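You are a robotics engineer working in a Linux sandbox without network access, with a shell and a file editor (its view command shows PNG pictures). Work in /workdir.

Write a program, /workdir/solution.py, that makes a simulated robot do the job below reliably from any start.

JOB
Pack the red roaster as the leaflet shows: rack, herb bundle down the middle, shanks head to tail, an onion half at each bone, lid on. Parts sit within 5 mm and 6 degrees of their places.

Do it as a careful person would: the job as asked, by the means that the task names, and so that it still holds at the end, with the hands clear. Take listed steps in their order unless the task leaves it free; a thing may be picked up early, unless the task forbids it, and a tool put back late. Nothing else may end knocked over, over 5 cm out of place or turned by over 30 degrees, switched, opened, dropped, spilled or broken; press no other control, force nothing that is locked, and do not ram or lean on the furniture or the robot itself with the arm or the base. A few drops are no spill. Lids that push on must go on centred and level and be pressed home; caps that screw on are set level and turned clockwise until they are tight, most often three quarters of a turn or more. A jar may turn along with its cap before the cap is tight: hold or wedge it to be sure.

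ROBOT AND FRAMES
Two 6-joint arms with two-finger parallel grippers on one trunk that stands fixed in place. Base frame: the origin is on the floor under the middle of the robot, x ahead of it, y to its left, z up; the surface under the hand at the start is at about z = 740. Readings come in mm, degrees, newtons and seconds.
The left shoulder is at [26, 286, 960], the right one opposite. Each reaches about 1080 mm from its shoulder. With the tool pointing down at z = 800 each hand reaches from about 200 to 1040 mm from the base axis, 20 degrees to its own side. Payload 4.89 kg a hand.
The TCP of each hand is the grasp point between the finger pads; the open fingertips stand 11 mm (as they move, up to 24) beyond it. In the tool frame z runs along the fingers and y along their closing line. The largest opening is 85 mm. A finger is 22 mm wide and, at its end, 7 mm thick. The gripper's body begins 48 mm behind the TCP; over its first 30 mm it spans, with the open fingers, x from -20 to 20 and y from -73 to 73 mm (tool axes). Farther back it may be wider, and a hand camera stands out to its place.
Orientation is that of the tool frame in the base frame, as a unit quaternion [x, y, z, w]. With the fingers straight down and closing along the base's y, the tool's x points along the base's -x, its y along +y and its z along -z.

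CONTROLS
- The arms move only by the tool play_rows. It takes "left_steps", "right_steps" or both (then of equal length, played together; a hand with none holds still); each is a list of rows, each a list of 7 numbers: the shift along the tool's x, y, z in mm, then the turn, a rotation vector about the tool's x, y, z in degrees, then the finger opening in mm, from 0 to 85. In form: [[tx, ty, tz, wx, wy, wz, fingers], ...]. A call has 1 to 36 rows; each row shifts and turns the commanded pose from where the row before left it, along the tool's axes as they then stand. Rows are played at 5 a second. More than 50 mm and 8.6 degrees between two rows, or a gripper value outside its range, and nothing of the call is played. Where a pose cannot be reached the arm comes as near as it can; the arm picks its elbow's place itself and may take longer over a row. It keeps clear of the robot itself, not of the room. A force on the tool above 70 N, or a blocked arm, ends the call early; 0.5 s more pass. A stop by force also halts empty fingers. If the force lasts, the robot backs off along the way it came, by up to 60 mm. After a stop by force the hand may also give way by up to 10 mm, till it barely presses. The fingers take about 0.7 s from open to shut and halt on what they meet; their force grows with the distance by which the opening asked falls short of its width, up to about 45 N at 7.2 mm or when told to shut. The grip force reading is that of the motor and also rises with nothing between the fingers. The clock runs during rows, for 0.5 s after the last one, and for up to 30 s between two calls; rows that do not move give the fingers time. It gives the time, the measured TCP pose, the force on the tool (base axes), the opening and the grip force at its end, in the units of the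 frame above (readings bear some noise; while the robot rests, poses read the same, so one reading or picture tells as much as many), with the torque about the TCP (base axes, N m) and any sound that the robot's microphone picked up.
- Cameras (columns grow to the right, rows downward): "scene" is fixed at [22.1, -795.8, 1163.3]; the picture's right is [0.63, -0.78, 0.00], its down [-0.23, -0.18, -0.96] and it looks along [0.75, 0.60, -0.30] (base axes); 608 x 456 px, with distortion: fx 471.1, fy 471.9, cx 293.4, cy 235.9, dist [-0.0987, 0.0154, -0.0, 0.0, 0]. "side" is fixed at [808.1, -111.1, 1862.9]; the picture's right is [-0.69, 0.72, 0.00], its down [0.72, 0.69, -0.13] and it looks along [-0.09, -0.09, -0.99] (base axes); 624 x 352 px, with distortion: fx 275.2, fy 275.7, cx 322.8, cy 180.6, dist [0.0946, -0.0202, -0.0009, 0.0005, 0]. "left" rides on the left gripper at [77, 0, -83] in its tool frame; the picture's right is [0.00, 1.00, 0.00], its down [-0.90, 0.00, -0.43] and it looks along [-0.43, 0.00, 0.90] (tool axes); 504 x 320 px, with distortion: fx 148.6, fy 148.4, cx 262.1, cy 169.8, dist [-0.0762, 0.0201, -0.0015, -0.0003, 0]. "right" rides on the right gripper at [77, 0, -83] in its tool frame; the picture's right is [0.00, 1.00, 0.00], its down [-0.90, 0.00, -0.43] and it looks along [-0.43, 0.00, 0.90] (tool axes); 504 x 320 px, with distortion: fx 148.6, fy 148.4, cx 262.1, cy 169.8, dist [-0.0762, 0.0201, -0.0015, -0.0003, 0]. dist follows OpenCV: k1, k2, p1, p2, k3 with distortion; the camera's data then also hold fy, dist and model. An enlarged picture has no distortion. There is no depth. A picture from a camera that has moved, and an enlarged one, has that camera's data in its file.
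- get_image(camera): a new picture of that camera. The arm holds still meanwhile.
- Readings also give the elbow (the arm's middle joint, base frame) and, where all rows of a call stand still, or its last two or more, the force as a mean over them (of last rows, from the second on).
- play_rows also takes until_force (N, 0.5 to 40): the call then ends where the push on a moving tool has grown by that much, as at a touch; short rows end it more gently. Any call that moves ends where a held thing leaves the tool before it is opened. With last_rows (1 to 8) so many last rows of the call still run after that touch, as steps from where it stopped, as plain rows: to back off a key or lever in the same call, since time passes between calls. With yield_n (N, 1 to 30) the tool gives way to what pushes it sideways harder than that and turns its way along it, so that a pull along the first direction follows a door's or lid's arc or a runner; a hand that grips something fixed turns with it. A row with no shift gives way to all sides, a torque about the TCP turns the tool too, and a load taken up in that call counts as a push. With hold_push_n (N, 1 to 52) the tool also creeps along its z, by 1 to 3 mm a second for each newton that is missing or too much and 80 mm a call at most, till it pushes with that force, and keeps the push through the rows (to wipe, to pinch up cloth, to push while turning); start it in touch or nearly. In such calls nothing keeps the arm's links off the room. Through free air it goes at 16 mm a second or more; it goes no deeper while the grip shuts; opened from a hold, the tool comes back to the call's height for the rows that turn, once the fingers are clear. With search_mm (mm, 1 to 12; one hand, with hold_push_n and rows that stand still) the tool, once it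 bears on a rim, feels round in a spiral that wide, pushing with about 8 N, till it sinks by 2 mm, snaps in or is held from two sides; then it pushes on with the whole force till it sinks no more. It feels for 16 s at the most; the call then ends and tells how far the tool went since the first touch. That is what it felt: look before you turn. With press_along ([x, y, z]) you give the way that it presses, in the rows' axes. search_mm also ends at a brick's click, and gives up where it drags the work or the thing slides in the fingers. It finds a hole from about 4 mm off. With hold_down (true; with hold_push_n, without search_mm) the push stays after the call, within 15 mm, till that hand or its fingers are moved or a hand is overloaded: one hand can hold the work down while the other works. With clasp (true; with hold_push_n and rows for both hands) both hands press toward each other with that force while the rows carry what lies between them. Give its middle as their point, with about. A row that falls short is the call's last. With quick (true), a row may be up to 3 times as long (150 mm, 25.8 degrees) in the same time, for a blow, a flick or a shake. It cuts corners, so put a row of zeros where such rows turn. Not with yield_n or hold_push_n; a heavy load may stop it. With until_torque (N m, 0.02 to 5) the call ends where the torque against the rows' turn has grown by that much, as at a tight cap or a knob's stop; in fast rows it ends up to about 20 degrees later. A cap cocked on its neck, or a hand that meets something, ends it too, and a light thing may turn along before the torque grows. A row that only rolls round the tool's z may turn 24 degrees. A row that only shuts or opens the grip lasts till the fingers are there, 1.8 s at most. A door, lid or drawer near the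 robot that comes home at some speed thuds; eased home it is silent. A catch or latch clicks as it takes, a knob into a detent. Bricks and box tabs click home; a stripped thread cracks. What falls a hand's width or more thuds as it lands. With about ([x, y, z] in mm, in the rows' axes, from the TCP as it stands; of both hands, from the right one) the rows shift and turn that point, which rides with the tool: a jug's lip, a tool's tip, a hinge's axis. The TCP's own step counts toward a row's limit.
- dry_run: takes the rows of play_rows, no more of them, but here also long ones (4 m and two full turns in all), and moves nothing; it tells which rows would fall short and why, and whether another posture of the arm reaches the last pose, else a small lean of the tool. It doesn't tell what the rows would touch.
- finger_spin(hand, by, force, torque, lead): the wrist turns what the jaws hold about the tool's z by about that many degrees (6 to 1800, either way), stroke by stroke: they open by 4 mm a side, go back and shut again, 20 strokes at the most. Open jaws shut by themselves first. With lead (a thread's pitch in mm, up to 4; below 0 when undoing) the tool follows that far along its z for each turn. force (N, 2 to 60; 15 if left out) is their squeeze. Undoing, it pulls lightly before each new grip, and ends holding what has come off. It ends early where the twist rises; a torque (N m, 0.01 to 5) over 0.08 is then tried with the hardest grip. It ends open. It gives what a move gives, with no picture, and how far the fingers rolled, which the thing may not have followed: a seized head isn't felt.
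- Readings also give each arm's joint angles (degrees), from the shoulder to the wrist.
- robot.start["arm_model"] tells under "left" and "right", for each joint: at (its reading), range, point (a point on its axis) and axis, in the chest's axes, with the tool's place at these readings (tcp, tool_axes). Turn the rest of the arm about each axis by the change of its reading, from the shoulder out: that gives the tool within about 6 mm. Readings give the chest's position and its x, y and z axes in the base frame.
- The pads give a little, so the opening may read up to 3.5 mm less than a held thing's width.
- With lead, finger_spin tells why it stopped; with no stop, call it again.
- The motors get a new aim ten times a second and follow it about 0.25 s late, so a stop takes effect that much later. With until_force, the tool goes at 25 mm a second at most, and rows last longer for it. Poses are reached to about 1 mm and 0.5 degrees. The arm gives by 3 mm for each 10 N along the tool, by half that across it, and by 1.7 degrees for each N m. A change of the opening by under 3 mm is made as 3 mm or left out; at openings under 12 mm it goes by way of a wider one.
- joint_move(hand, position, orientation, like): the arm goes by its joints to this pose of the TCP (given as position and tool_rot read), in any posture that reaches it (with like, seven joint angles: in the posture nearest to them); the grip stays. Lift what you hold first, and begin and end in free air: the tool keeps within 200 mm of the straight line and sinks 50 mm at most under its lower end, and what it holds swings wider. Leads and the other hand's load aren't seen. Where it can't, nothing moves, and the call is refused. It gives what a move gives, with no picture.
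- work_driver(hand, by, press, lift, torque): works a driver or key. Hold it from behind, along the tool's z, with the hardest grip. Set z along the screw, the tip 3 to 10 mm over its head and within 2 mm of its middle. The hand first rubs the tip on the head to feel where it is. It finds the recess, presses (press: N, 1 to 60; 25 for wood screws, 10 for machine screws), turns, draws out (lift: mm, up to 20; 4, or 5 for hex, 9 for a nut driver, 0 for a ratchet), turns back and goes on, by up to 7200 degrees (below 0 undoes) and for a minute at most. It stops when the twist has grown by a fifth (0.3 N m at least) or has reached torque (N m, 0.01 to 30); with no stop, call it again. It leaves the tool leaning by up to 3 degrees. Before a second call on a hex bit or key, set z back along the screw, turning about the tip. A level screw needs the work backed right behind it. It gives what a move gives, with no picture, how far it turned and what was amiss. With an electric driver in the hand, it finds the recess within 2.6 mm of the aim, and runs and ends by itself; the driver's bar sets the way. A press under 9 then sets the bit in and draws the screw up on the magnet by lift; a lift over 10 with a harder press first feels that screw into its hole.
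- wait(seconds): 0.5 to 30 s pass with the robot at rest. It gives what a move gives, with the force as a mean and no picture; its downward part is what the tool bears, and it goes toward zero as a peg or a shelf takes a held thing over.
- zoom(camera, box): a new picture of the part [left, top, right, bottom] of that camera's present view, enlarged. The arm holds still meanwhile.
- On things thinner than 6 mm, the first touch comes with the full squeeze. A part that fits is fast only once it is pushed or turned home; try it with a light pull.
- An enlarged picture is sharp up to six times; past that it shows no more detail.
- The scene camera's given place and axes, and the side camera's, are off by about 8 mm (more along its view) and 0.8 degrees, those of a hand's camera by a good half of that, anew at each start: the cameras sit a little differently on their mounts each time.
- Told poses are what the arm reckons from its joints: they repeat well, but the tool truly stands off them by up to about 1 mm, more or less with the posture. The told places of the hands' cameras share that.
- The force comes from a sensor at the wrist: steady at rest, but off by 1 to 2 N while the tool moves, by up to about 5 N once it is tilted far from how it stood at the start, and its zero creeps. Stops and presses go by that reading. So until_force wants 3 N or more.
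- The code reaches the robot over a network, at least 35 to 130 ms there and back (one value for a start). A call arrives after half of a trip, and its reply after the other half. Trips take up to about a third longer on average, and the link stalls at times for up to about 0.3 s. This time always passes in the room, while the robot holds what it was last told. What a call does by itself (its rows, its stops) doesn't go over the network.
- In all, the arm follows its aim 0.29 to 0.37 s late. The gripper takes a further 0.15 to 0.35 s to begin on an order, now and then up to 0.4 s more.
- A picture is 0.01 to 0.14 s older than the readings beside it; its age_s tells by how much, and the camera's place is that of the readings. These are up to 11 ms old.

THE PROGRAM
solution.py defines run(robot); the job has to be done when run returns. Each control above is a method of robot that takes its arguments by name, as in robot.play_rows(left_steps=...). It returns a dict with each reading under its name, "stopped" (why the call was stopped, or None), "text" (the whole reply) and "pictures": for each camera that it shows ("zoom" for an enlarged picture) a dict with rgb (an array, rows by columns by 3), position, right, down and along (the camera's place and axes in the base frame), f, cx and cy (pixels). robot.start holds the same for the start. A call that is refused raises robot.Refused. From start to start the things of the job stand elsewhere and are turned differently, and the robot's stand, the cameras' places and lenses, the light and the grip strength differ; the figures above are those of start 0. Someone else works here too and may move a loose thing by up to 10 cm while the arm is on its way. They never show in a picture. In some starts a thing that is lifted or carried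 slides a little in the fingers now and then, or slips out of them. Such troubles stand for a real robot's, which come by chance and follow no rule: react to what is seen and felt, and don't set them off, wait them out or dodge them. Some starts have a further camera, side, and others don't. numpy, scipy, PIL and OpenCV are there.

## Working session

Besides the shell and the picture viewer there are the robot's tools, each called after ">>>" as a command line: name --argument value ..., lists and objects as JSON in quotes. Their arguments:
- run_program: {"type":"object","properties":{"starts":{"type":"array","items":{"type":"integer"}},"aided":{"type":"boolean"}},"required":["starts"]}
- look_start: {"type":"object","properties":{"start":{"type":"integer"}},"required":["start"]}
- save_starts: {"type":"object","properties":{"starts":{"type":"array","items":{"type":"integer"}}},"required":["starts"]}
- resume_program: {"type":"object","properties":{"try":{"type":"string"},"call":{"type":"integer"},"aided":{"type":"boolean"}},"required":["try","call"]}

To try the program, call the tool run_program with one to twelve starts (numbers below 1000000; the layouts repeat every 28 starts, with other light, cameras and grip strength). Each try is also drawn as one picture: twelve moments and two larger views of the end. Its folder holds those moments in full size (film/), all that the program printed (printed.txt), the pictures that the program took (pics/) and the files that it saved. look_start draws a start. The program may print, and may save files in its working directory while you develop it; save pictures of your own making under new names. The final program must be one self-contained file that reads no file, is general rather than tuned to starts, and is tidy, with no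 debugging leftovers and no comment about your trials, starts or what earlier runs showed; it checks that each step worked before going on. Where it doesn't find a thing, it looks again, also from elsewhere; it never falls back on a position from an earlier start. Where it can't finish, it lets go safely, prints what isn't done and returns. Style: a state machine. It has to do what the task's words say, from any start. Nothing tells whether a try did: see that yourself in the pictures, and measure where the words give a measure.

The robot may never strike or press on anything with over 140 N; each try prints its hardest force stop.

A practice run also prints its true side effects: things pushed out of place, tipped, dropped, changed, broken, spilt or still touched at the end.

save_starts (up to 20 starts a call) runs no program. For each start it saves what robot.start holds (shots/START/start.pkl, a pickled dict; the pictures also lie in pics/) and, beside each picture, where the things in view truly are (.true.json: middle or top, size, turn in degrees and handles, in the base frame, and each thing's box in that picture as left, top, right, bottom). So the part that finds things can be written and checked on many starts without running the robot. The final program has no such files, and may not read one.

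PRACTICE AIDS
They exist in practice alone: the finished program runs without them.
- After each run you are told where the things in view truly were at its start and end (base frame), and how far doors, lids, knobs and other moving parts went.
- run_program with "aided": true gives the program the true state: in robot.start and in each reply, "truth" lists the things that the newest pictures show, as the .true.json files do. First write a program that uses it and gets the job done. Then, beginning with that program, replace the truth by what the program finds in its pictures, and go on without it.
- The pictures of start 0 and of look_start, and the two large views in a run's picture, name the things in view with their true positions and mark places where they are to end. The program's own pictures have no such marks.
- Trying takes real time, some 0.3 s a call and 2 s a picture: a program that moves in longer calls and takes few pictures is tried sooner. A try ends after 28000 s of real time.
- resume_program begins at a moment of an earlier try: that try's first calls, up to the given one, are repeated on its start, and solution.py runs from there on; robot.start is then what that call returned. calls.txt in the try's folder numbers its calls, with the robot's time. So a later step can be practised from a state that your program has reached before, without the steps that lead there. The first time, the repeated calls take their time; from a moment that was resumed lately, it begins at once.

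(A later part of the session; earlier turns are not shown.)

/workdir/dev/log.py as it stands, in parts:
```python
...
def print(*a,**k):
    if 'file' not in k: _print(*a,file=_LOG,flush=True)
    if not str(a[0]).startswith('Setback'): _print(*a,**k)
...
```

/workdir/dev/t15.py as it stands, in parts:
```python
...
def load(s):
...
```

View /workdir/runs/039_start300/film.png

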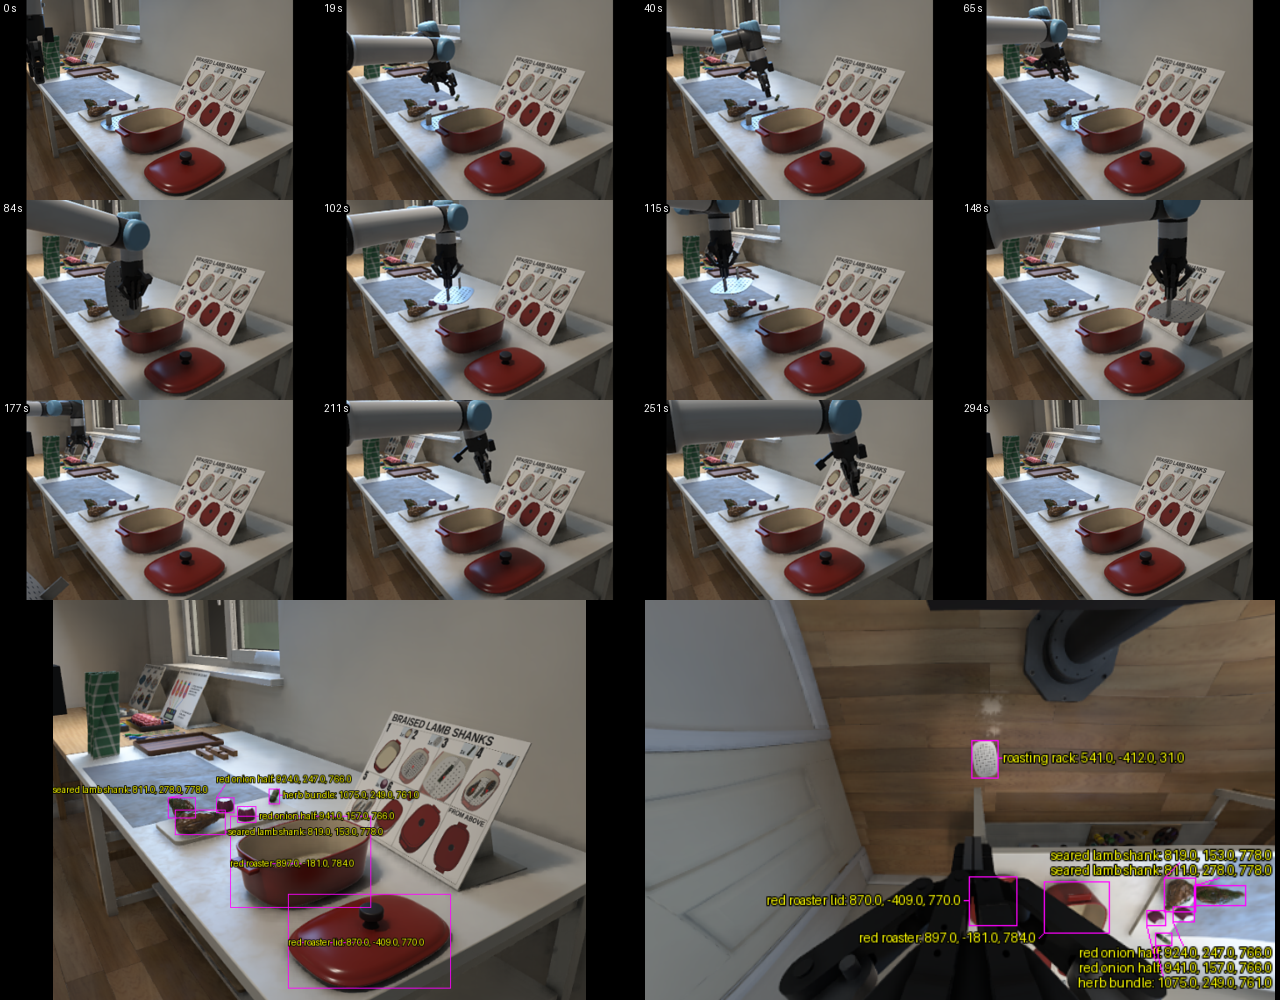

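```bash
cd /workdir && sed -n 44,56p runs/039_start300/calls.txt | cut -c1-400; ls runs/039_start300 runs/039_start300/film | head -40; sed -n 1,5p runs/039_start300/printed.txt
```

```text
44 71.6 s zoom
45 77.2 s play_rows
46 79.1 s play_rows
47 81.0 s play_rows
48 83.5 s play_rows
49 85.9 s play_rows
50 86.0 s zoom
51 87.9 s play_rows
52 88.0 s zoom
53 90.5 s play_rows
54 90.6 s zoom
55 92.3 s play_rows
56 92.4 s zoom
runs/039_start300:
calls.txt
data.pkl
film
film.png
log.txt
pics
printed.txt
solution.py

runs/039_start300/film:
00_0s.png
01_19s.png
02_40s.png
03_65s.png
04_84s.png
05_102s.png
06_115s.png
07_148s.png
08_177s.png
09_211s.png
10_251s.png
11_294s.png
Cannot go on: no rack is to be seen
Not in place: rack, herb bundle, left shank, right shank, far onion half, near onion half, lid
```

```bash
cd /workdir && cat runs/039_start306/log.txt | cut -c1-200 | sed -n 18,150p
```

```text
INSPECT t=63 call 33 pic 15  right
   roaster (829.3,-224.6,740.0 y0.4 p0.0 r0.0)  ERR(0.3,0.4,0.0 y-0.6 t0) filled []
CHOOSE t=69 call 37 pic 17  right
MEASURE t=69 call 37 pic 17 rack right
   refit rack True level (862.3,-27.3,749.2 y-2.5 p0.0 r-0.0)  ERR(-0.7,-0.3,0.0 y-0.5 t0) share 0.98 free (862.3,-27.2,749.6 y-2.5 p0.3 r-0.1) flat 0.92
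MAKE_PLAN t=73 call 41 pic 19 rack right
   plan hold (-79.0,-0.0,56.0 y90.0 p-0.0 r0.0) w26.0 goal (829.3,-224.6,753.2 y0.4 p0.0 r0.0) margins 8 8 room 12.0/3.2
GRASP t=73 call 41 pic 19 rack right
    #43 r 12 rows ask 42.0 -> [782.9, -23.1, 865.9] F [-0.7, 0.1, 0.8] w 42.6 f 0.0 
   fit1 rack pic 19 share 0.97 delta [ 0.7  0.2  0.2 -0.  -0.1  0. ]  ERR(-0.0,-0.1,0.2 y-0.5 t0) guess  ERR(-0.7,-0.3,0.0 y-0.5 t0)
    #45 r 25 rows ask 42.0 -> [782.8, -23.4, 805.5] F [-0.7, -0.2, 0.7] w 42.6 f 0.1 
    #46 r 3 rows ask 0.0 -> [782.8, -23.5, 805.7] F [-1.1, -0.4, 1.1] w 25.8 f 43.9 
CARRY t=87 call 46 pic 20 rack right
   fit1 rack pic 20 share 0.89 delta [-0.1  0.4  0.6 -0.1  0.1  0. ]  ERR(-0.3,0.1,1.0 y-0.3 t0) guess  ERR(-0.2,-0.3,0.4 y-0.4 t0)
SET_DOWN t=92 call 49 pic 21 rack right
    #51 r 10 rows ask 0.0 -> [750.0, -225.3, 814.8] F [-0.4, -0.2, -1.5] w 25.8 f 43.5 
    #52 r 23 rows ask 0.0 -> [750.0, -225.5, 809.7] F [-0.2, 0.1, -0.6] w 25.8 f 44.0 stopped in row 14 (right hand): the force on the tool changed by as much as was asked; the
   rests 0.8 over; off [ 0.2  0.3 -0.8  0.   0.1  0.2]  ERR(0.0,-0.1,0.9 y-0.8 t0)
    #53 r 3 rows ask 42.8 -> [750.0, -225.5, 809.8] F [-0.1, -0.5, 0.8] w 43.3 f 0.1 
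   let go at (829.0,-225.1,754.1 y0.2 p-0.0 r-0.1)  ERR(0.0,-0.1,0.9 y-0.8 t0)
INSPECT t=106 call 55 pic 21 rack right
   refit rack True level (829.0,-224.9,753.2 y0.2 p0.0 r-0.0)  ERR(0.0,0.1,0.0 y-0.8 t0) share 1.00 free (829.0,-224.9,754.0 y0.2 p0.3 r-0.1) flat 1.00
   roaster (829.1,-224.6,740.0 y0.5 p-0.0 r-0.0)  ERR(0.1,0.4,0.0 y-0.5 t0) filled ['rack']
   in: rack (-0.1,-0.3,13.2 y-0.3 p0.0 r0.0) TRUE (-0.0,0.0,13.2 y-0.0 p-0.0 r0.0) t0
CHOOSE t=110 call 59 pic 23 rack right
MEASURE t=110 call 59 pic 23 herb bundle right
   refit herb bundle True level (1019.5,180.1,761.0 y44.4 p-0.0 r-0.0)  ERR(-0.5,-0.9,-0.0 y-0.6 t0) share 0.93 free (1020.0,179.6,759.6 y45.4 p-1.4 r-0.1) flat 0.90
MAKE_PLAN t=122 call 64 pic 25 herb bundle left
   plan hold (-16.2,5.8,23.3 y2.4 p-9.7 r-14.2) w19.5 goal (759.6,-28.6,748.8 y0.0 p-0.0 r0.0) margins 8 8 room 12.0/12.0
GRASP t=122 call 64 pic 25 herb bundle left
    #66 l 17 rows ask 35.5 -> [993.0, 183.2, 841.0] F [-0.5, 0.1, 0.5] w 35.3 f 0.0 
   fit1 herb bundle pic 25 share 0.94 delta [0.2 0.1 0.  0.  0.  0. ]  ERR(-0.5,-0.7,0.0 y-0.6 t0) guess  ERR(-0.5,-0.9,-0.0 y-0.6 t0)
    #68 l 24 rows ask 35.5 -> [1003.1, 173.6, 785.3] F [-0.1, -0.2, 0.2] w 35.3 f 0.1 
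    #69 l 3 rows ask 14.5 -> [1003.0, 173.7, 784.8] F [-0.1, 0.1, 0.2] w 17.5 f 16.2 
CARRY t=138 call 69 pic 26 herb bundle left
   fit1 herb bundle pic 26 share 0.94 delta [ 0.4 -1.9  0.6 -0.   0.9 -0.5]  ERR(-0.3,-1.2,0.3 y-0.3 t2) guess  ERR(-0.7,0.7,-0.4 y0.3 t2)
SET_DOWN t=143 call 72 pic 27 herb bundle left
    #74 l 10 rows ask 14.5 -> [743.5, -22.5, 779.3] F [-0.5, -1.2, 0.7] w 17.5 f 15.1 
    #75 l 24 rows ask 14.5 -> [743.4, -22.5, 772.7] F [-0.5, -0.7, 2.1] w 17.5 f 14.9 stopped in row 13 (left hand): the force on the tool changed by as much as was asked; the 
   rests -0.2 over; off [0.  0.1 0.1 0.2 0.3 0.1]  ERR(-1.5,0.4,-0.4 y-0.2 t1)
    #76 l 3 rows ask 34.5 -> [743.4, -22.5, 772.7] F [-0.2, -1.0, 0.8] w 34.6 f 0.0 
   let go at (759.5,-28.6,748.6 y-0.2 p0.3 r-0.2)  ERR(-1.5,1.4,-0.4 y-0.2 t0)
CHOOSE t=157 call 78 pic 27 herb bundle left
MEASURE t=157 call 78 pic 27 herb bundle left
   refit herb bundle True level (761.0,-29.1,749.0 y-0.8 p0.0 r0.0)  ERR(0.0,0.9,0.0 y-0.8 t0) share 0.92 free (761.0,-29.0,749.6 y-0.8 p0.4 r-0.0) flat 0.91
MAKE_PLAN t=168 call 83 pic 29 herb bundle right
   plan hold (-0.0,0.0,19.3 y0.0 p-0.0 r0.0) w19.5 goal (829.1,-224.6,762.2 y0.5 p-0.0 r-0.0) margins 8 8 room 12.0/12.0
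GRASP t=168 call 83 pic 29 herb bundle right
    #85 r 21 rows ask 35.5 -> [761.3, -29.7, 828.4] F [-0.6, 0.3, 0.6] w 35.3 f 0.1 
   fit1 herb bundle pic 29 share 0.96 delta [ 0.7  0.3  0.1 -0.   0.   0.3]  ERR(0.8,1.2,0.1 y-0.5 t0) guess  ERR(0.0,0.9,0.0 y-0.8 t0)
    #87 r 25 rows ask 35.5 -> [761.8, -29.1, 768.9] F [-0.6, 0.2, 0.9] w 35.3 f 0.0 
    #88 r 3 rows ask 14.5 -> [761.9, -29.1, 769.1] F [-0.5, 0.1, 3.1] w 17.9 f 17.8 
CARRY t=183 call 88 pic 30 herb bundle right
    #90 r 7 rows ask 14.5 -> [795.4, -127.6, 909.3] F [-0.6, 0.3, 0.3] w 14.8 f 0.1 stopped in row 4 (right hand): the held thing left the tool; the commanded pose is now the
    SLIP after 3.8s moved [ 33.5 -98.5 140.2] carry
    SOUND ['heard: thud']
Setback: stopped in row 4 (right hand): the held thing left the tool; the commanded pose is now the measured one
RECOVER t=187 call 90 pic 30 herb bundle right
TAKE_STOCK t=187 call 90 pic 30 herb bundle right
   scan [ 795. -127.] 240 right 6s []
   scan [ 795. -127.] 130 right 7s []
   stock rack (829.0,-224.9,753.2 y0.2 p0.0 r-0.0)
   stock shank (783.1,115.5,777.3 y1.7 p0.3 r-2.0)
   stock shank (769.8,216.8,776.3 y32.1 p1.0 r-3.0)
   stock onion half (926.8,195.1,766.2 y-0.1 p-3.2 r0.2)
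   stock onion half (923.9,108.0,766.0 y62.3 p0.4 r-4.0)
   stock roaster (829.1,-224.6,740.0 y0.5 p-0.0 r-0.0)
   stock lid (844.4,-443.3,739.2 y177.2 p-0.5 r-1.4)
INSPECT t=196 call 98 pic 34 herb bundle right
   refit rack True level (829.1,-224.8,753.2 y0.2 p0.0 r-0.0)  ERR(0.1,0.2,0.0 y-0.8 t0) share 1.00 free (829.0,-224.8,753.5 y0.2 p0.1 r-0.1) flat 1.00
   roaster (829.3,-224.4,740.0 y0.3 p-0.0 r-0.0)  ERR(0.3,0.6,0.0 y-0.7 t0) filled ['rack']
   in: rack (-0.2,-0.4,13.2 y-0.1 p0.0 r0.0) TRUE (-0.0,0.0,13.2 y-0.0 p-0.0 r0.0) t0
CHOOSE t=199 call 102 pic 36 herb bundle right
SEARCH t=199 call 102 pic 36 herb bundle right
   scan [ 829. -224.] 110 right 6s []
   scan [ 829. -224.] 110 right 6s []
   scan [ 732. -104.] 160 right 6s ['herb bundle ERR(0.4,-0.2,1.1 y-1.4 t61)']
INSPECT t=211 call 114 pic 42 herb bundle right
   refit rack True level (829.0,-225.1,753.2 y0.2 p0.0 r-0.0)  ERR(-0.0,-0.1,0.0 y-0.8 t0) share 1.00 free (829.0,-225.1,754.3 y0.2 p0.3 r-0.1) flat 1.00
   roaster (829.2,-224.8,740.0 y0.3 p-0.0 r-0.0)  ERR(0.2,0.2,0.0 y-0.7 t0) filled ['rack']
   in: rack (-0.2,-0.4,13.2 y-0.1 p0.0 r0.0) TRUE (-0.0,0.0,13.2 y-0.0 p-0.0 r0.0) t0
CHOOSE t=215 call 118 pic 44 herb bundle right
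MEASURE t=215 call 118 pic 44 herb bundle right
   refit herb bundle True level (776.4,-115.6,749.0 y-0.4 p-0.0 r0.0)  ERR(0.4,0.4,-0.0 y-0.4 t61) share 0.60 free (775.6,-114.2,754.9 y0.9 p-5.1 r-0.1) flat 0.59
MAKE_PLAN t=220 call 122 pic 46 herb bundle right
   plan hold (-33.7,0.0,20.2 y0.0 p-30.0 r0.0) w19.5 goal (759.6,-28.6,748.8 y0.0 p-0.0 r0.0) margins 6 8 room -22.5/12.0
GRASP t=220 call 122 pic 46 herb bundle right
    #124 r 21 rows ask 54.0 -> [746.7, -107.7, 830.2] F [-0.7, 1.5, -0.1] w 54.0 f 0.0 
   fit1 herb bundle pic 46 share 0.93 delta [ 1.2 -0.3 -0.3 -0.   0.  -0. ]  ERR(1.6,0.1,-0.3 y-0.4 t61) guess  ERR(0.4,0.4,-0.0 y-0.4 t61)
    #126 r 25 rows ask 54.0 -> [746.7, -108.3, 769.4] F [-1.0, 2.0, 0.0] w 54.0 f 0.1 
    #127 r 3 rows ask 14.5 -> [746.7, -106.0, 771.0] F [0.6, 6.0, 2.1] w 18.6 f 19.8 
CARRY t=239 call 127 pic 47 herb bundle right
    #128 r 8 rows ask 14.5 -> [747.4, -107.9, 908.8] F [-1.2, 1.7, -0.9] w 14.8 f 0.0 stopped in row 8 (right hand): the held thing left the tool; the commanded pose is now the
    SLIP after 2.4s moved [  0.7  -1.9 137.8] carry
Setback: stopped in row 8 (right hand): the held thing left the tool; the commanded pose is now the measured one
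RECOVER t=242 call 128 pic 47 herb bundle right
TAKE_STOCK t=242 call 128 pic 47 herb bundle right
   scan [ 771. -132.] 240 right 8s ['herb bundle ERR(0.7,0.0,-0.1 y0.0 t4)']
   stock rack (829.0,-225.1,753.2 y0.2 p0.0 r-0.0)
   stock shank (783.1,115.5,777.3 y1.7 p0.3 r-2.0)
   stock shank (769.8,216.8,776.3 y32.1 p1.0 r-3.0)
   stock onion half (926.8,195.1,766.2 y-0.1 p-3.2 r0.2)
   stock onion half (923.9,108.0,766.0 y62.3 p0.4 r-4.0)
   stock roaster (829.2,-224.8,740.0 y0.3 p-0.0 r-0.0)
   stock lid (844.4,-443.3,739.2 y177.2 p-0.5 r-1.4)
   stock herb bundle (721.7,-101.0,745.9 y140.0 p-1.6 r-0.0)
INSPECT t=247 call 132 pic 49 herb bundle right
   refit rack True level (829.0,-224.9,753.2 y0.2 p0.0 r0.0)  ERR(-0.0,0.1,0.0 y-0.8 t0) share 1.00 free (829.0,-224.9,754.6 y0.2 p0.3 r-0.1) flat 1.00
   roaster (829.3,-224.6,740.0 y0.5 p-0.0 r-0.0)  ERR(0.3,0.4,0.0 y-0.5 t0) filled ['rack']
   in: rack (-0.3,-0.3,13.2 y-0.3 p0.0 r0.0) TRUE (-0.0,0.0,13.2 y-0.0 p-0.0 r0.0) t0
CHOOSE t=252 call 136 pic 51 herb bundle right
MEASURE t=252 call 136 pic 51 herb bundle right
   refit herb bundle True level (720.7,-98.8,749.0 y139.1 p-0.0 r0.0)  ERR(-0.3,2.2,3.0 y-0.9 t4) share 0.74 free (721.0,-99.9,746.3 y139.5 p0.0 r-0.0) flat 0.72
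MAKE_PLAN t=258 call 140 pic 53 herb bundle right
   plan hold (-0.0,0.0,19.3 y0.0 p-0.0 r0.0) w19.5 goal (829.3,-224.6,762.2 y0.5 p-0.0 r-0.0) margins 8 8 room 12.0/12.0
GRASP t=258 call 140 pic 53 herb bundle right
    #142 r 21 rows ask 35.5 -> [721.0, -98.4, 828.3] F [-0.8, -0.2, 1.0] w 35.7 f 0.2 
   fit1 herb bundle pic 53 share 0.87 delta [ 1.7 -0.5 -0.8  0.   0.1  0.6]  ERR(0.7,0.6,2.2 y-0.3 t4) guess  ERR(-0.3,2.2,3.0 y-0.9 t4)
    #144 r 24 rows ask 35.5 -> [720.6, -97.9, 768.3] F [-0.3, -0.2, 0.7] w 35.7 f 0.0 
    #145 r 3 rows ask 14.5 -> [720.6, -97.9, 768.3] F [-0.5, 0.3, 0.3] w 17.1 f 15.4 
CARRY t=274 call 145 pic 54 herb bundle right
   fit1 herb bundle pic 54 share 0.86 delta [ 4.6  0.8 -4.4 -0.  -1.   0.5]  ERR(3.4,1.1,-1.7 y-0.1 t12) guess  ERR(-1.2,0.2,2.7 y-0.5 t12)
   fit1 roaster pic 55 share 1.00 delta [-0.1  0.2  0.  -0.   0.  -0. ]  ERR(0.2,0.6,0.0 y-0.5 t0) guess  ERR(0.3,0.4,0.0 y-0.5 t0)
   fit1 roaster pic 55 share 1.00 delta [-0.7 -0.4  0.  -0.   0.   0.5]  ERR(0.2,0.6,0.0 y-0.5 t0) guess  ERR(0.9,1.0,0.0 y-1.0 t0)
   fit1 roaster pic 55 share 0.00 delta [-1.5  7.2  0.   0.  -0.   3.9]  ERR(-25.4,105.0,0.0 y26.9 t0) guess  ERR(-21.1,99.0,0.0 y23.0 t0)
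SET_DOWN t=279 call 149 pic 56 herb bundle right
    #151 r 22 rows ask 14.5 -> [823.5, -225.2, 791.8] F [-0.5, -0.3, 0.6] w 17.1 f 15.0 
    #152 r 23 rows ask 14.5 -> [823.7, -224.9, 781.5] F [-0.5, -0.2, 1.3] w 17.1 f 15.1 stopped in row 18 (right hand): the force on the tool changed by as much as was asked; the
   rests -4.5 over; off [ 0.6  0.5  4.5 -0.2 -0.1  0. ]  ERR(2.7,1.0,-2.3 y0.5 t13)
    #153 r 3 rows ask 34.1 -> [823.7, -224.9, 781.5] F [-0.5, -0.1, 0.5] w 34.6 f 0.1 
   let go at (828.7,-224.0,757.7 y0.5 p-0.1 r0.2)  ERR(2.7,0.0,-1.3 y0.5 t4)
INSPECT t=297 call 155 pic 56 herb bundle right
   refit herb bundle True NOTLEVEL (825.9,-223.2,756.4 y-0.1 p0.6 r0.2)  ERR(-0.1,0.8,-2.6 y-0.1 t4) share 0.78 free (825.9,-223.2,756.4 y-0.1 p0.6 r0.2)
```

```bash
cd /workdir && cat runs/039_start306/log.txt | cut -c1-180 | sed -n 150,330p | grep -vE "stock|fit1 roaster|roaster \(|CHOOSE|scan" | head -120
```

```text
   refit herb bundle True NOTLEVEL (825.9,-223.2,756.4 y-0.1 p0.6 r0.2)  ERR(-0.1,0.8,-2.6 y-0.1 t4) share 0.78 free (825.9,-223.2,756.4 y-0.1 p0.6 r0.2)
   in: rack (-0.3,-0.3,13.2 y-0.3 p0.0 r0.0) TRUE (-0.0,0.0,13.2 y-0.0 p-0.0 r0.0) t0
   in: herb bundle (-3.3,1.3,16.3 y-0.7 p0.6 r0.2) TRUE (-3.0,1.1,19.0 y-1.0 p-0.0 r0.0) t4
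MEASURE t=301 call 159 pic 58 herb bundle right
MAKE_PLAN t=301 call 159 pic 58 herb bundle right
   plan hold (-0.0,0.0,19.3 y0.0 p-0.0 r0.0) w19.5 goal (759.6,-28.6,748.8 y0.0 p-0.0 r0.0) margins 8 8 room 12.0/12.0
GRASP t=301 call 159 pic 58 herb bundle right
    #161 r 19 rows ask 35.5 -> [825.1, -223.2, 836.4] F [-0.3, -0.1, 0.8] w 34.6 f 0.1 
   fit1 herb bundle pic 58 share 0.93 delta [ 1.7  0.  -0.1  0.  -0.1 -0.2]  ERR(1.6,0.9,-2.7 y-0.3 t4) guess  ERR(-0.1,0.8,-2.6 y-0.1 t4)
    #163 r 25 rows ask 35.5 -> [826.8, -223.2, 776.2] F [-0.7, 0.0, 1.0] w 34.6 f 0.0 
    #164 r 3 rows ask 14.5 -> [827.1, -223.4, 777.2] F [-0.8, 0.0, 2.7] w 17.9 f 12.3 
CARRY t=317 call 164 pic 59 herb bundle right
   fit1 herb bundle pic 59 share 0.95 delta [ 5.   0.5 -4.   0.  -6.3  0.3]  ERR(5.1,0.4,-6.8 y0.5 t10) guess  ERR(0.1,-0.1,-2.7 y0.2 t10)
SET_DOWN t=322 call 167 pic 60 herb bundle right
    #169 r 22 rows ask 14.5 -> [758.5, -29.3, 779.6] F [-0.3, -0.3, 0.4] w 17.1 f 10.6 
    #170 r 23 rows ask 14.5 -> [758.5, -29.1, 768.1] F [-0.7, -0.1, 1.2] w 17.1 f 10.9 stopped in row 19 (right hand): the force on the tool changed by as much as was asked; the
   rests -5.9 over; off [-0.9 -0.   5.8 -0.1  0.  -0.2]  ERR(3.8,0.5,-8.1 y-0.8 t11)
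    #171 r 3 rows ask 34.1 -> [758.5, -29.1, 768.1] F [-0.3, -0.3, 0.9] w 34.6 f 0.2 
   let go at (759.8,-28.5,742.9 y0.2 p0.0 r0.1)  ERR(4.8,1.5,-3.1 y-0.8 t4)
INSPECT t=340 call 173 pic 60 herb bundle right
   refit rack True level (829.1,-223.9,753.2 y0.3 p0.0 r0.0)  ERR(0.1,0.1,0.0 y-0.7 t0) share 1.00 free (829.0,-223.8,754.4 y0.3 p0.3 r0.0) flat 1.00
   in: rack (-0.2,0.6,13.2 y-0.2 p0.0 r0.0) TRUE (0.0,1.0,13.2 y-0.0 p-0.0 r0.0) t0
MEASURE t=343 call 177 pic 62 herb bundle right
   refit herb bundle True level (754.9,-29.2,749.0 y-1.4 p0.0 r0.0)  ERR(-0.1,0.8,3.0 y-2.4 t4) share 0.90 free (754.9,-29.8,745.5 y-0.2 p-0.4 r0.1) flat 0.63
MAKE_PLAN t=348 call 181 pic 64 herb bundle right
   plan hold (-0.0,0.0,19.3 y0.0 p-0.0 r0.0) w19.5 goal (829.2,-224.4,762.2 y0.5 p-0.0 r-0.0) margins 8 8 room 12.0/12.0
GRASP t=348 call 181 pic 64 herb bundle right
    #183 r 21 rows ask 35.5 -> [754.1, -28.7, 827.9] F [-0.2, 0.7, 1.3] w 34.6 f 0.1 
   fit1 herb bundle pic 64 share 0.92 delta [ 0.4 -0.8 -0.8 -0.   0.1  1.3]  ERR(0.2,0.0,2.2 y-1.1 t4) guess  ERR(-0.1,0.8,3.0 y-2.4 t4)
    #185 r 24 rows ask 35.5 -> [753.8, -29.2, 768.6] F [-0.1, 0.0, 0.5] w 34.6 f 0.0 
    #186 r 3 rows ask 14.5 -> [753.7, -29.2, 768.8] F [-1.1, 0.0, 1.2] w 17.5 f 15.9 
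CARRY t=362 call 186 pic 65 herb bundle right
   fit1 herb bundle pic 65 share 0.85 delta [ 2.8  0.7 -4.2 -0.  -1.2  0.4]  ERR(3.1,1.5,-2.5 y0.2 t9) guess  ERR(0.3,0.8,1.6 y-0.2 t9)
SET_DOWN t=367 call 190 pic 67 herb bundle right
    #192 r 22 rows ask 14.5 -> [826.3, -224.9, 792.7] F [-0.4, 0.0, 0.6] w 17.5 f 15.0 
    #193 r 24 rows ask 14.5 -> [826.2, -225.0, 782.3] F [-0.3, -0.2, 0.9] w 17.5 f 15.5 stopped in row 17 (right hand): the force on the tool changed by as much as was asked; the
   rests -4.0 over; off [-0.5  0.1  4.   0.1 -0.1  0.3]  ERR(2.7,0.6,-1.7 y0.2 t9)
    #194 r 3 rows ask 34.5 -> [826.2, -225.0, 782.3] F [-0.5, 0.0, 0.7] w 34.6 f 0.0 
   let go at (829.7,-224.4,758.3 y0.2 p-0.1 r-0.1)  ERR(2.7,-0.4,-0.7 y0.2 t4)
INSPECT t=385 call 196 pic 67 herb bundle right
   refit herb bundle True NOTLEVEL (827.4,-224.0,756.6 y-0.2 p1.8 r-0.1)  ERR(0.4,0.0,-2.4 y-0.2 t4) share 0.77 free (827.4,-224.0,756.6 y-0.2 p1.8 r-0.1)
   in: rack (-0.2,0.6,13.2 y-0.2 p0.0 r0.0) TRUE (0.0,1.0,13.2 y-0.0 p-0.0 r0.0) t0
   in: herb bundle (-1.8,0.5,16.6 y-0.7 p1.8 r-0.1) TRUE (-2.0,1.0,19.0 y-1.0 p-0.0 r0.0) t4
MEASURE t=388 call 200 pic 69 herb bundle right
MAKE_PLAN t=388 call 200 pic 69 herb bundle right
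   plan hold (-0.0,0.0,19.3 y0.0 p-0.0 r0.0) w19.5 goal (759.6,-28.6,748.8 y-30.0 p-0.0 r0.0) margins 8 8 room 12.0/12.0
GRASP t=388 call 200 pic 69 herb bundle right
    #202 r 19 rows ask 35.5 -> [827.9, -223.7, 835.9] F [-0.6, -0.1, 1.0] w 34.6 f 0.1 
   fit1 herb bundle pic 69 share 0.93 delta [ 1.5 -0.1  0.1  0.  -0.1 -0.3]  ERR(1.9,-0.1,-2.3 y-0.6 t4) guess  ERR(0.4,0.0,-2.4 y-0.2 t4)
    #204 r 24 rows ask 35.5 -> [828.1, -223.8, 776.5] F [-0.8, -0.1, 1.0] w 34.6 f 0.0 
    #205 r 3 rows ask 14.5 -> [828.4, -223.7, 777.5] F [-1.0, 0.0, 3.2] w 17.5 f 12.6 
CARRY t=403 call 205 pic 70 herb bundle right
   fit1 herb bundle pic 70 share 0.97 delta [ 3.6  1.  -3.6  0.  -6.9  0.5]  ERR(4.0,-0.8,-6.6 y0.2 t4) guess  ERR(0.4,0.1,-3.0 y-0.3 t4)
SET_DOWN t=408 call 208 pic 71 herb bundle right
    #210 r 22 rows ask 14.5 -> [759.5, -30.3, 779.1] F [-0.5, -0.1, 0.3] w 17.5 f 11.8 
    #211 r 23 rows ask 14.5 -> [759.3, -29.3, 767.3] F [-0.2, -0.1, 1.1] w 17.5 f 12.0 stopped in row 20 (right hand): the force on the tool changed by as much as was asked; the
   rests -6.2 over; off [-1.1  0.2  6.1  0.  -0.1  0.1]  ERR(4.1,-0.6,-6.4 y0.9 t4)
    #212 r 3 rows ask 34.5 -> [759.4, -29.3, 767.4] F [-0.4, -0.1, 0.7] w 35.0 f 0.0 
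   let go at (760.1,-28.6,742.6 y-30.1 p-0.1 r-0.0)  ERR(4.1,-0.6,-3.4 y0.9 t4)
INSPECT t=426 call 214 pic 71 herb bundle right
   refit rack True level (829.0,-222.1,753.2 y0.5 p0.0 r0.0)  ERR(0.0,0.9,0.0 y-0.5 t0) share 1.00 free (829.0,-222.1,754.3 y0.5 p0.3 r0.0) flat 1.00
   in: rack (-0.1,2.3,13.2 y0.0 p0.0 r0.0) TRUE (0.0,2.0,13.2 y-0.0 p-0.0 r0.0) t0
MEASURE t=430 call 218 pic 73 herb bundle right
   refit herb bundle True level (756.1,-26.0,749.0 y-32.0 p0.0 r0.0)  ERR(0.1,2.0,3.0 y-1.0 t4) share 0.80 free (756.1,-26.6,746.4 y-31.5 p-0.4 r-0.0) flat 0.79
MAKE_PLAN t=434 call 222 pic 75 herb bundle right
   plan hold (-0.0,0.0,19.3 y0.0 p-0.0 r0.0) w19.5 goal (829.2,-224.4,762.2 y0.5 p-0.0 r-0.0) margins 8 8 room 12.0/12.0
GRASP t=434 call 222 pic 75 herb bundle right
    #224 r 21 rows ask 35.5 -> [756.1, -25.9, 829.8] F [-0.5, 0.0, 0.6] w 35.0 f 0.0 
   fit1 herb bundle pic 75 share 0.85 delta [ 1.1 -0.8 -0.7  0.   0.1  0.8]  ERR(0.6,0.8,2.3 y-0.2 t4) guess  ERR(0.1,2.0,3.0 y-1.0 t4)
    #226 r 25 rows ask 35.5 -> [756.3, -25.9, 766.8] F [-0.6, -0.2, 0.2] w 35.0 f 0.0 
    #227 r 3 rows ask 14.5 -> [756.3, -26.0, 767.0] F [-0.3, -0.2, 0.4] w 17.5 f 13.7 
CARRY t=449 call 227 pic 76 herb bundle right
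    #228 r 8 rows ask 14.5 -> [756.2, -26.2, 909.4] F [-0.3, 0.4, -0.2] w 14.8 f 0.1 stopped in row 8 (right hand): the held thing left the tool; the commanded pose is now the
    SLIP after 2.2s moved [ -0.1  -0.2 142.4] carry
Setback: stopped in row 8 (right hand): the held thing left the tool; the commanded pose is now the measured one
RECOVER t=452 call 228 pic 76 herb bundle right
TAKE_STOCK t=452 call 228 pic 76 herb bundle right
INSPECT t=456 call 232 pic 78 herb bundle right
   refit rack True level (829.2,-222.0,753.2 y0.5 p-0.0 r0.0)  ERR(0.2,1.0,0.0 y-0.5 t0) share 1.00 free (829.1,-222.0,755.3 y0.5 p0.3 r0.0) flat 1.00
   in: rack (-0.2,2.4,13.2 y0.1 p0.0 r0.0) TRUE (0.0,2.0,13.2 y-0.0 p-0.0 r0.0) t0
MEASURE t=462 call 236 pic 80 herb bundle right
   refit herb bundle True level (760.4,-20.6,749.0 y145.9 p-0.0 r-0.0)  ERR(0.4,1.4,3.0 y-1.1 t4) share 0.78 free (760.5,-21.3,746.2 y146.3 p-0.1 r-0.3) flat 0.73
MAKE_PLAN t=467 call 240 pic 82 herb bundle right
   plan hold (-0.0,0.0,19.3 y0.0 p-0.0 r0.0) w19.5 goal (829.4,-224.3,762.2 y0.3 p-0.0 r-0.0) margins 8 8 room 12.0/12.0
GRASP t=467 call 240 pic 82 herb bundle right
    #242 r 21 rows ask 35.5 -> [760.1, -20.5, 827.8] F [-0.5, 0.1, 0.6] w 35.7 f 0.1 
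   fit1 herb bundle pic 82 share 0.87 delta [ 1.  -0.4 -0.8  0.   0.1  0.7]  ERR(1.0,0.6,2.2 y-0.4 t4) guess  ERR(0.4,1.4,3.0 y-1.1 t4)
    #244 r 24 rows ask 35.5 -> [760.5, -20.4, 767.5] F [-0.4, 0.5, 0.7] w 35.7 f 0.0 
    #245 r 3 rows ask 14.5 -> [760.4, -20.4, 767.7] F [-0.5, 0.1, 0.3] w 17.5 f 14.0 
CARRY t=482 call 245 pic 83 herb bundle right
   fit1 herb bundle pic 83 share 0.93 delta [ 3.8  1.4 -5.  -0.  -1.3  0.3]  ERR(3.4,0.6,-2.6 y-0.3 t11) guess  ERR(-0.3,-0.8,2.4 y-0.5 t11)
SET_DOWN t=487 call 249 pic 85 herb bundle right
    #251 r 22 rows ask 14.5 -> [826.9, -226.4, 792.1] F [-0.4, 0.3, 0.3] w 17.5 f 13.9 
    #252 r 23 rows ask 14.5 -> [825.9, -225.9, 781.1] F [-0.3, 0.0, 1.8] w 17.5 f 14.1 stopped in row 19 (right hand): the force on the tool changed by as much as was asked; the
   rests -4.9 over; off [ 0.1 -0.2  4.9 -0.1  0.  -0.1]  ERR(3.2,1.5,-2.7 y0.4 t13)
    #253 r 3 rows ask 34.5 -> [825.9, -225.9, 781.1] F [-0.5, 0.2, 0.7] w 34.6 f 0.0 
   let go at (829.2,-224.5,757.3 y0.4 p0.0 r0.1)  ERR(3.2,0.5,-1.7 y0.4 t4)
INSPECT t=505 call 255 pic 85 herb bundle right
   refit herb bundle True level (827.6,-223.6,762.2 y-0.2 p-0.0 r-0.0)  ERR(1.6,1.4,3.2 y-0.2 t4) share 0.73 free (826.7,-224.1,757.0 y-0.1 p1.5 r0.1) flat 0.70
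   in: rack (-0.2,2.4,13.2 y0.1 p0.0 r0.0) TRUE (0.0,2.0,13.2 y-0.0 p-0.0 r0.0) t0
   in: herb bundle (-1.7,0.9,22.2 y-0.6 p0.0 r0.0) TRUE (-3.0,0.1,19.0 y-1.0 p-0.0 r0.0) t4
MEASURE t=508 call 259 pic 87 shank right
   refit shank True level (784.5,117.8,778.0 y1.5 p-0.0 r0.0)  ERR(0.5,0.8,0.0 y0.5 t0) share 0.94 free (783.7,117.5,779.8 y0.9 p0.7 r7.0) flat 0.87
MAKE_PLAN t=513 call 263 pic 89 shank right
   plan hold (7.0,-3.0,15.7 y-0.0 p-0.0 r12.5) w43.6 goal (801.0,-183.8,779.2 y0.4 p-0.0 r-0.0) margins 8 2 room 12.0/0.7
GRASP t=513 call 263 pic 89 shank right
    #265 r 15 rows ask 59.6 -> [791.8, 102.9, 851.9] F [0.1, 0.2, 0.8] w 59.7 f 0.1 
   fit1 shank pic 89 share 0.00 delta [ 0.  0.  0. -0. -0. -0.]  ERR(-63.5,-48.2,0.0 y-3.5 t0) guess  ERR(-63.5,-48.2,0.0 y-3.5 t0)
Setback: the shank has moved
RECOVER t=521 call 266 pic 90 shank right
    #267 r 3 rows ask 65.7 -> [791.8, 102.7, 852.0] F [-0.3, 0.0, 1.0] w 65.7 f 0.1 
TAKE_STOCK t=526 call 269 pic 90 shank right
INSPECT t=526 call 269 pic 90 shank right
   refit herb bundle True level (827.2,-223.9,762.2 y0.1 p0.0 r-0.0)  ERR(1.2,1.1,3.2 y0.1 t4) share 0.85 free (826.9,-224.4,758.4 y-0.4 p4.5 r-0.0) flat 0.73
   in: rack (-0.2,2.4,13.2 y0.1 p0.0 r0.0) TRUE (0.0,2.0,13.2 y-0.0 p-0.0 r0.0) t0
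   in: herb bundle (-1.9,1.0,22.2 y-0.2 p0.0 r0.0) TRUE (-3.0,0.1,19.0 y-1.0 p-0.0 r0.0) t4
MEASURE t=530 call 273 pic 92 shank right
   refit shank False level (784.5,117.8,778.0 y1.5 p-0.0 r0.0)  ERR(-63.5,-48.2,0.0 y-3.5 t0) share 0.85 free (826.9,-224.4,758.4 y-0.4 p4.5 r-0.0) flat 0.73
The shank is not where it was.
TAKE_STOCK t=536 call 277 pic 94 shank right
```

```bash
cd /workdir && python3 - <<'E'
import pickle
D=pickle.load(open('runs/039_start306/data.pkl','rb'))
last=None
for i,d in enumerate(D):
    for t in d['truth']:
        if 'herb' in t['name']:
            k={a:b for a,b in t.items() if a not in('box','name')}
            if k!=last: print(i,d['label'],t['name'],k)
            last=k
E
cat dev/show.py
```

```text
0 find_rack herb bundle {'centre': [1020.0, 181.0, 761.0], 'size': [21.0, 90.0, 18.0], 'yaw': -45.0, 'tilt': 0, 'foot_top_z': [752.0, 770.0]}
26 carry herb bundle {'centre': [760.0, -30.0, 888.0], 'size': [21.0, 90.0, 18.0], 'yaw': -90.0, 'tilt': 2, 'foot_top_z': [878.0, 898.0]}
27 measure herb bundle {'centre': [761.0, -30.0, 749.0], 'size': [21.0, 90.0, 18.0], 'yaw': -90.0, 'tilt': 0, 'foot_top_z': [740.0, 758.0]}
30 take_stock herb bundle {'centre': [776.0, -116.0, 749.0], 'size': [21.0, 90.0, 18.0], 'yaw': -90.0, 'tilt': 61, 'foot_top_z': [735.0, 762.0]}
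47 take_stock herb bundle {'centre': [721.0, -101.0, 746.0], 'size': [21.0, 90.0, 18.0], 'yaw': -130.0, 'tilt': 4, 'foot_top_z': [736.0, 757.0]}
54 carry herb bundle {'centre': [831.0, -225.0, 889.0], 'size': [21.0, 90.0, 18.0], 'yaw': -89.0, 'tilt': 12, 'foot_top_z': [877.0, 902.0]}
55 carry herb bundle {'centre': [831.0, -225.0, 890.0], 'size': [21.0, 90.0, 18.0], 'yaw': -89.0, 'tilt': 12, 'foot_top_z': [877.0, 902.0]}
56 inspect herb bundle {'centre': [826.0, -224.0, 759.0], 'size': [21.0, 90.0, 18.0], 'yaw': -90.0, 'tilt': 4, 'foot_top_z': [749.0, 770.0]}
59 carry herb bundle {'centre': [760.0, -28.0, 892.0], 'size': [21.0, 90.0, 18.0], 'yaw': -90.0, 'tilt': 10, 'foot_top_z': [881.0, 904.0]}
60 inspect herb bundle {'centre': [755.0, -30.0, 746.0], 'size': [21.0, 90.0, 18.0], 'yaw': -89.0, 'tilt': 4, 'foot_top_z': [736.0, 757.0]}
65 carry herb bundle {'centre': [830.0, -225.0, 889.0], 'size': [21.0, 90.0, 18.0], 'yaw': -89.0, 'tilt': 9, 'foot_top_z': [877.0, 900.0]}
67 inspect herb bundle {'centre': [827.0, -224.0, 759.0], 'size': [21.0, 90.0, 18.0], 'yaw': -90.0, 'tilt': 4, 'foot_top_z': [749.0, 770.0]}
70 carry herb bundle {'centre': [760.0, -28.0, 892.0], 'size': [21.0, 90.0, 18.0], 'yaw': -120.0, 'tilt': 4, 'foot_top_z': [880.0, 904.0]}
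71 inspect herb bundle {'centre': [756.0, -28.0, 746.0], 'size': [21.0, 90.0, 18.0], 'yaw': -121.0, 'tilt': 4, 'foot_top_z': [736.0, 757.0]}
76 take_stock herb bundle {'centre': [760.0, -22.0, 746.0], 'size': [21.0, 90.0, 18.0], 'yaw': -123.0, 'tilt': 4, 'foot_top_z': [736.0, 757.0]}
83 carry herb bundle {'centre': [830.0, -224.0, 889.0], 'size': [21.0, 90.0, 18.0], 'yaw': -89.0, 'tilt': 11, 'foot_top_z': [877.0, 901.0]}
85 inspect herb bundle {'centre': [826.0, -225.0, 759.0], 'size': [21.0, 90.0, 18.0], 'yaw': -90.0, 'tilt': 4, 'foot_top_z': [749.0, 770.0]}
106 carry herb bundle {'centre': [829.0, -28.0, 891.0], 'size': [21.0, 90.0, 18.0], 'yaw': -90.0, 'tilt': 6, 'foot_top_z': [878.0, 905.0]}
107 inspect herb bundle {'centre': [825.0, -29.0, 746.0], 'size': [21.0, 90.0, 18.0], 'yaw': -90.0, 'tilt': 4, 'foot_top_z': [736.0, 757.0]}
112 take_stock herb bundle {'centre': [830.0, -110.0, 746.0], 'size': [21.0, 90.0, 18.0], 'yaw': -88.0, 'tilt': 4, 'foot_top_z': [736.0, 757.0]}
129 inspect herb bundle {'centre': [830.0, -109.0, 746.0], 'size': [21.0, 90.0, 18.0], 'yaw': -88.0, 'tilt': 4, 'foot_top_z': [736.0, 757.0]}
151 inspect herb bundle {'centre': [830.0, -110.0, 746.0], 'size': [21.0, 90.0, 18.0], 'yaw': -89.0, 'tilt': 4, 'foot_top_z': [736.0, 757.0]}
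import sys,pickle,numpy as np,cv2
from PIL import Image
ims=[]
for a in sys.argv[1:]:
    d,idx=a.split(':');D=pickle.load(open('/workdir/runs/%s/data.pkl'%d,'rb'))
    for i in idx.split(','):
        im=np.array(D[int(i)]['picture']['rgb']).copy();im=cv2.resize(im,(630,400),interpolation=cv2.INTER_AREA)
        cv2.putText(im,'%s %s %s'%(d[4:],i,D[int(i)]['label']),(5,18),0,0.55,(255,255,0),2);ims.append(im)
c=2 if len(ims)<=4 else 3
while len(ims)%c: ims.append(ims[0]*0)
Image.fromarray(np.vstack([np.hstack(ims[i:i+c]) for i in range(0,len(ims),c)])).save('/workdir/pics/m.png')
```

```bash
cd /workdir && python3 dev/show.py 039_start306:28,44,46,52,53,62
```

```text
(no output)
```

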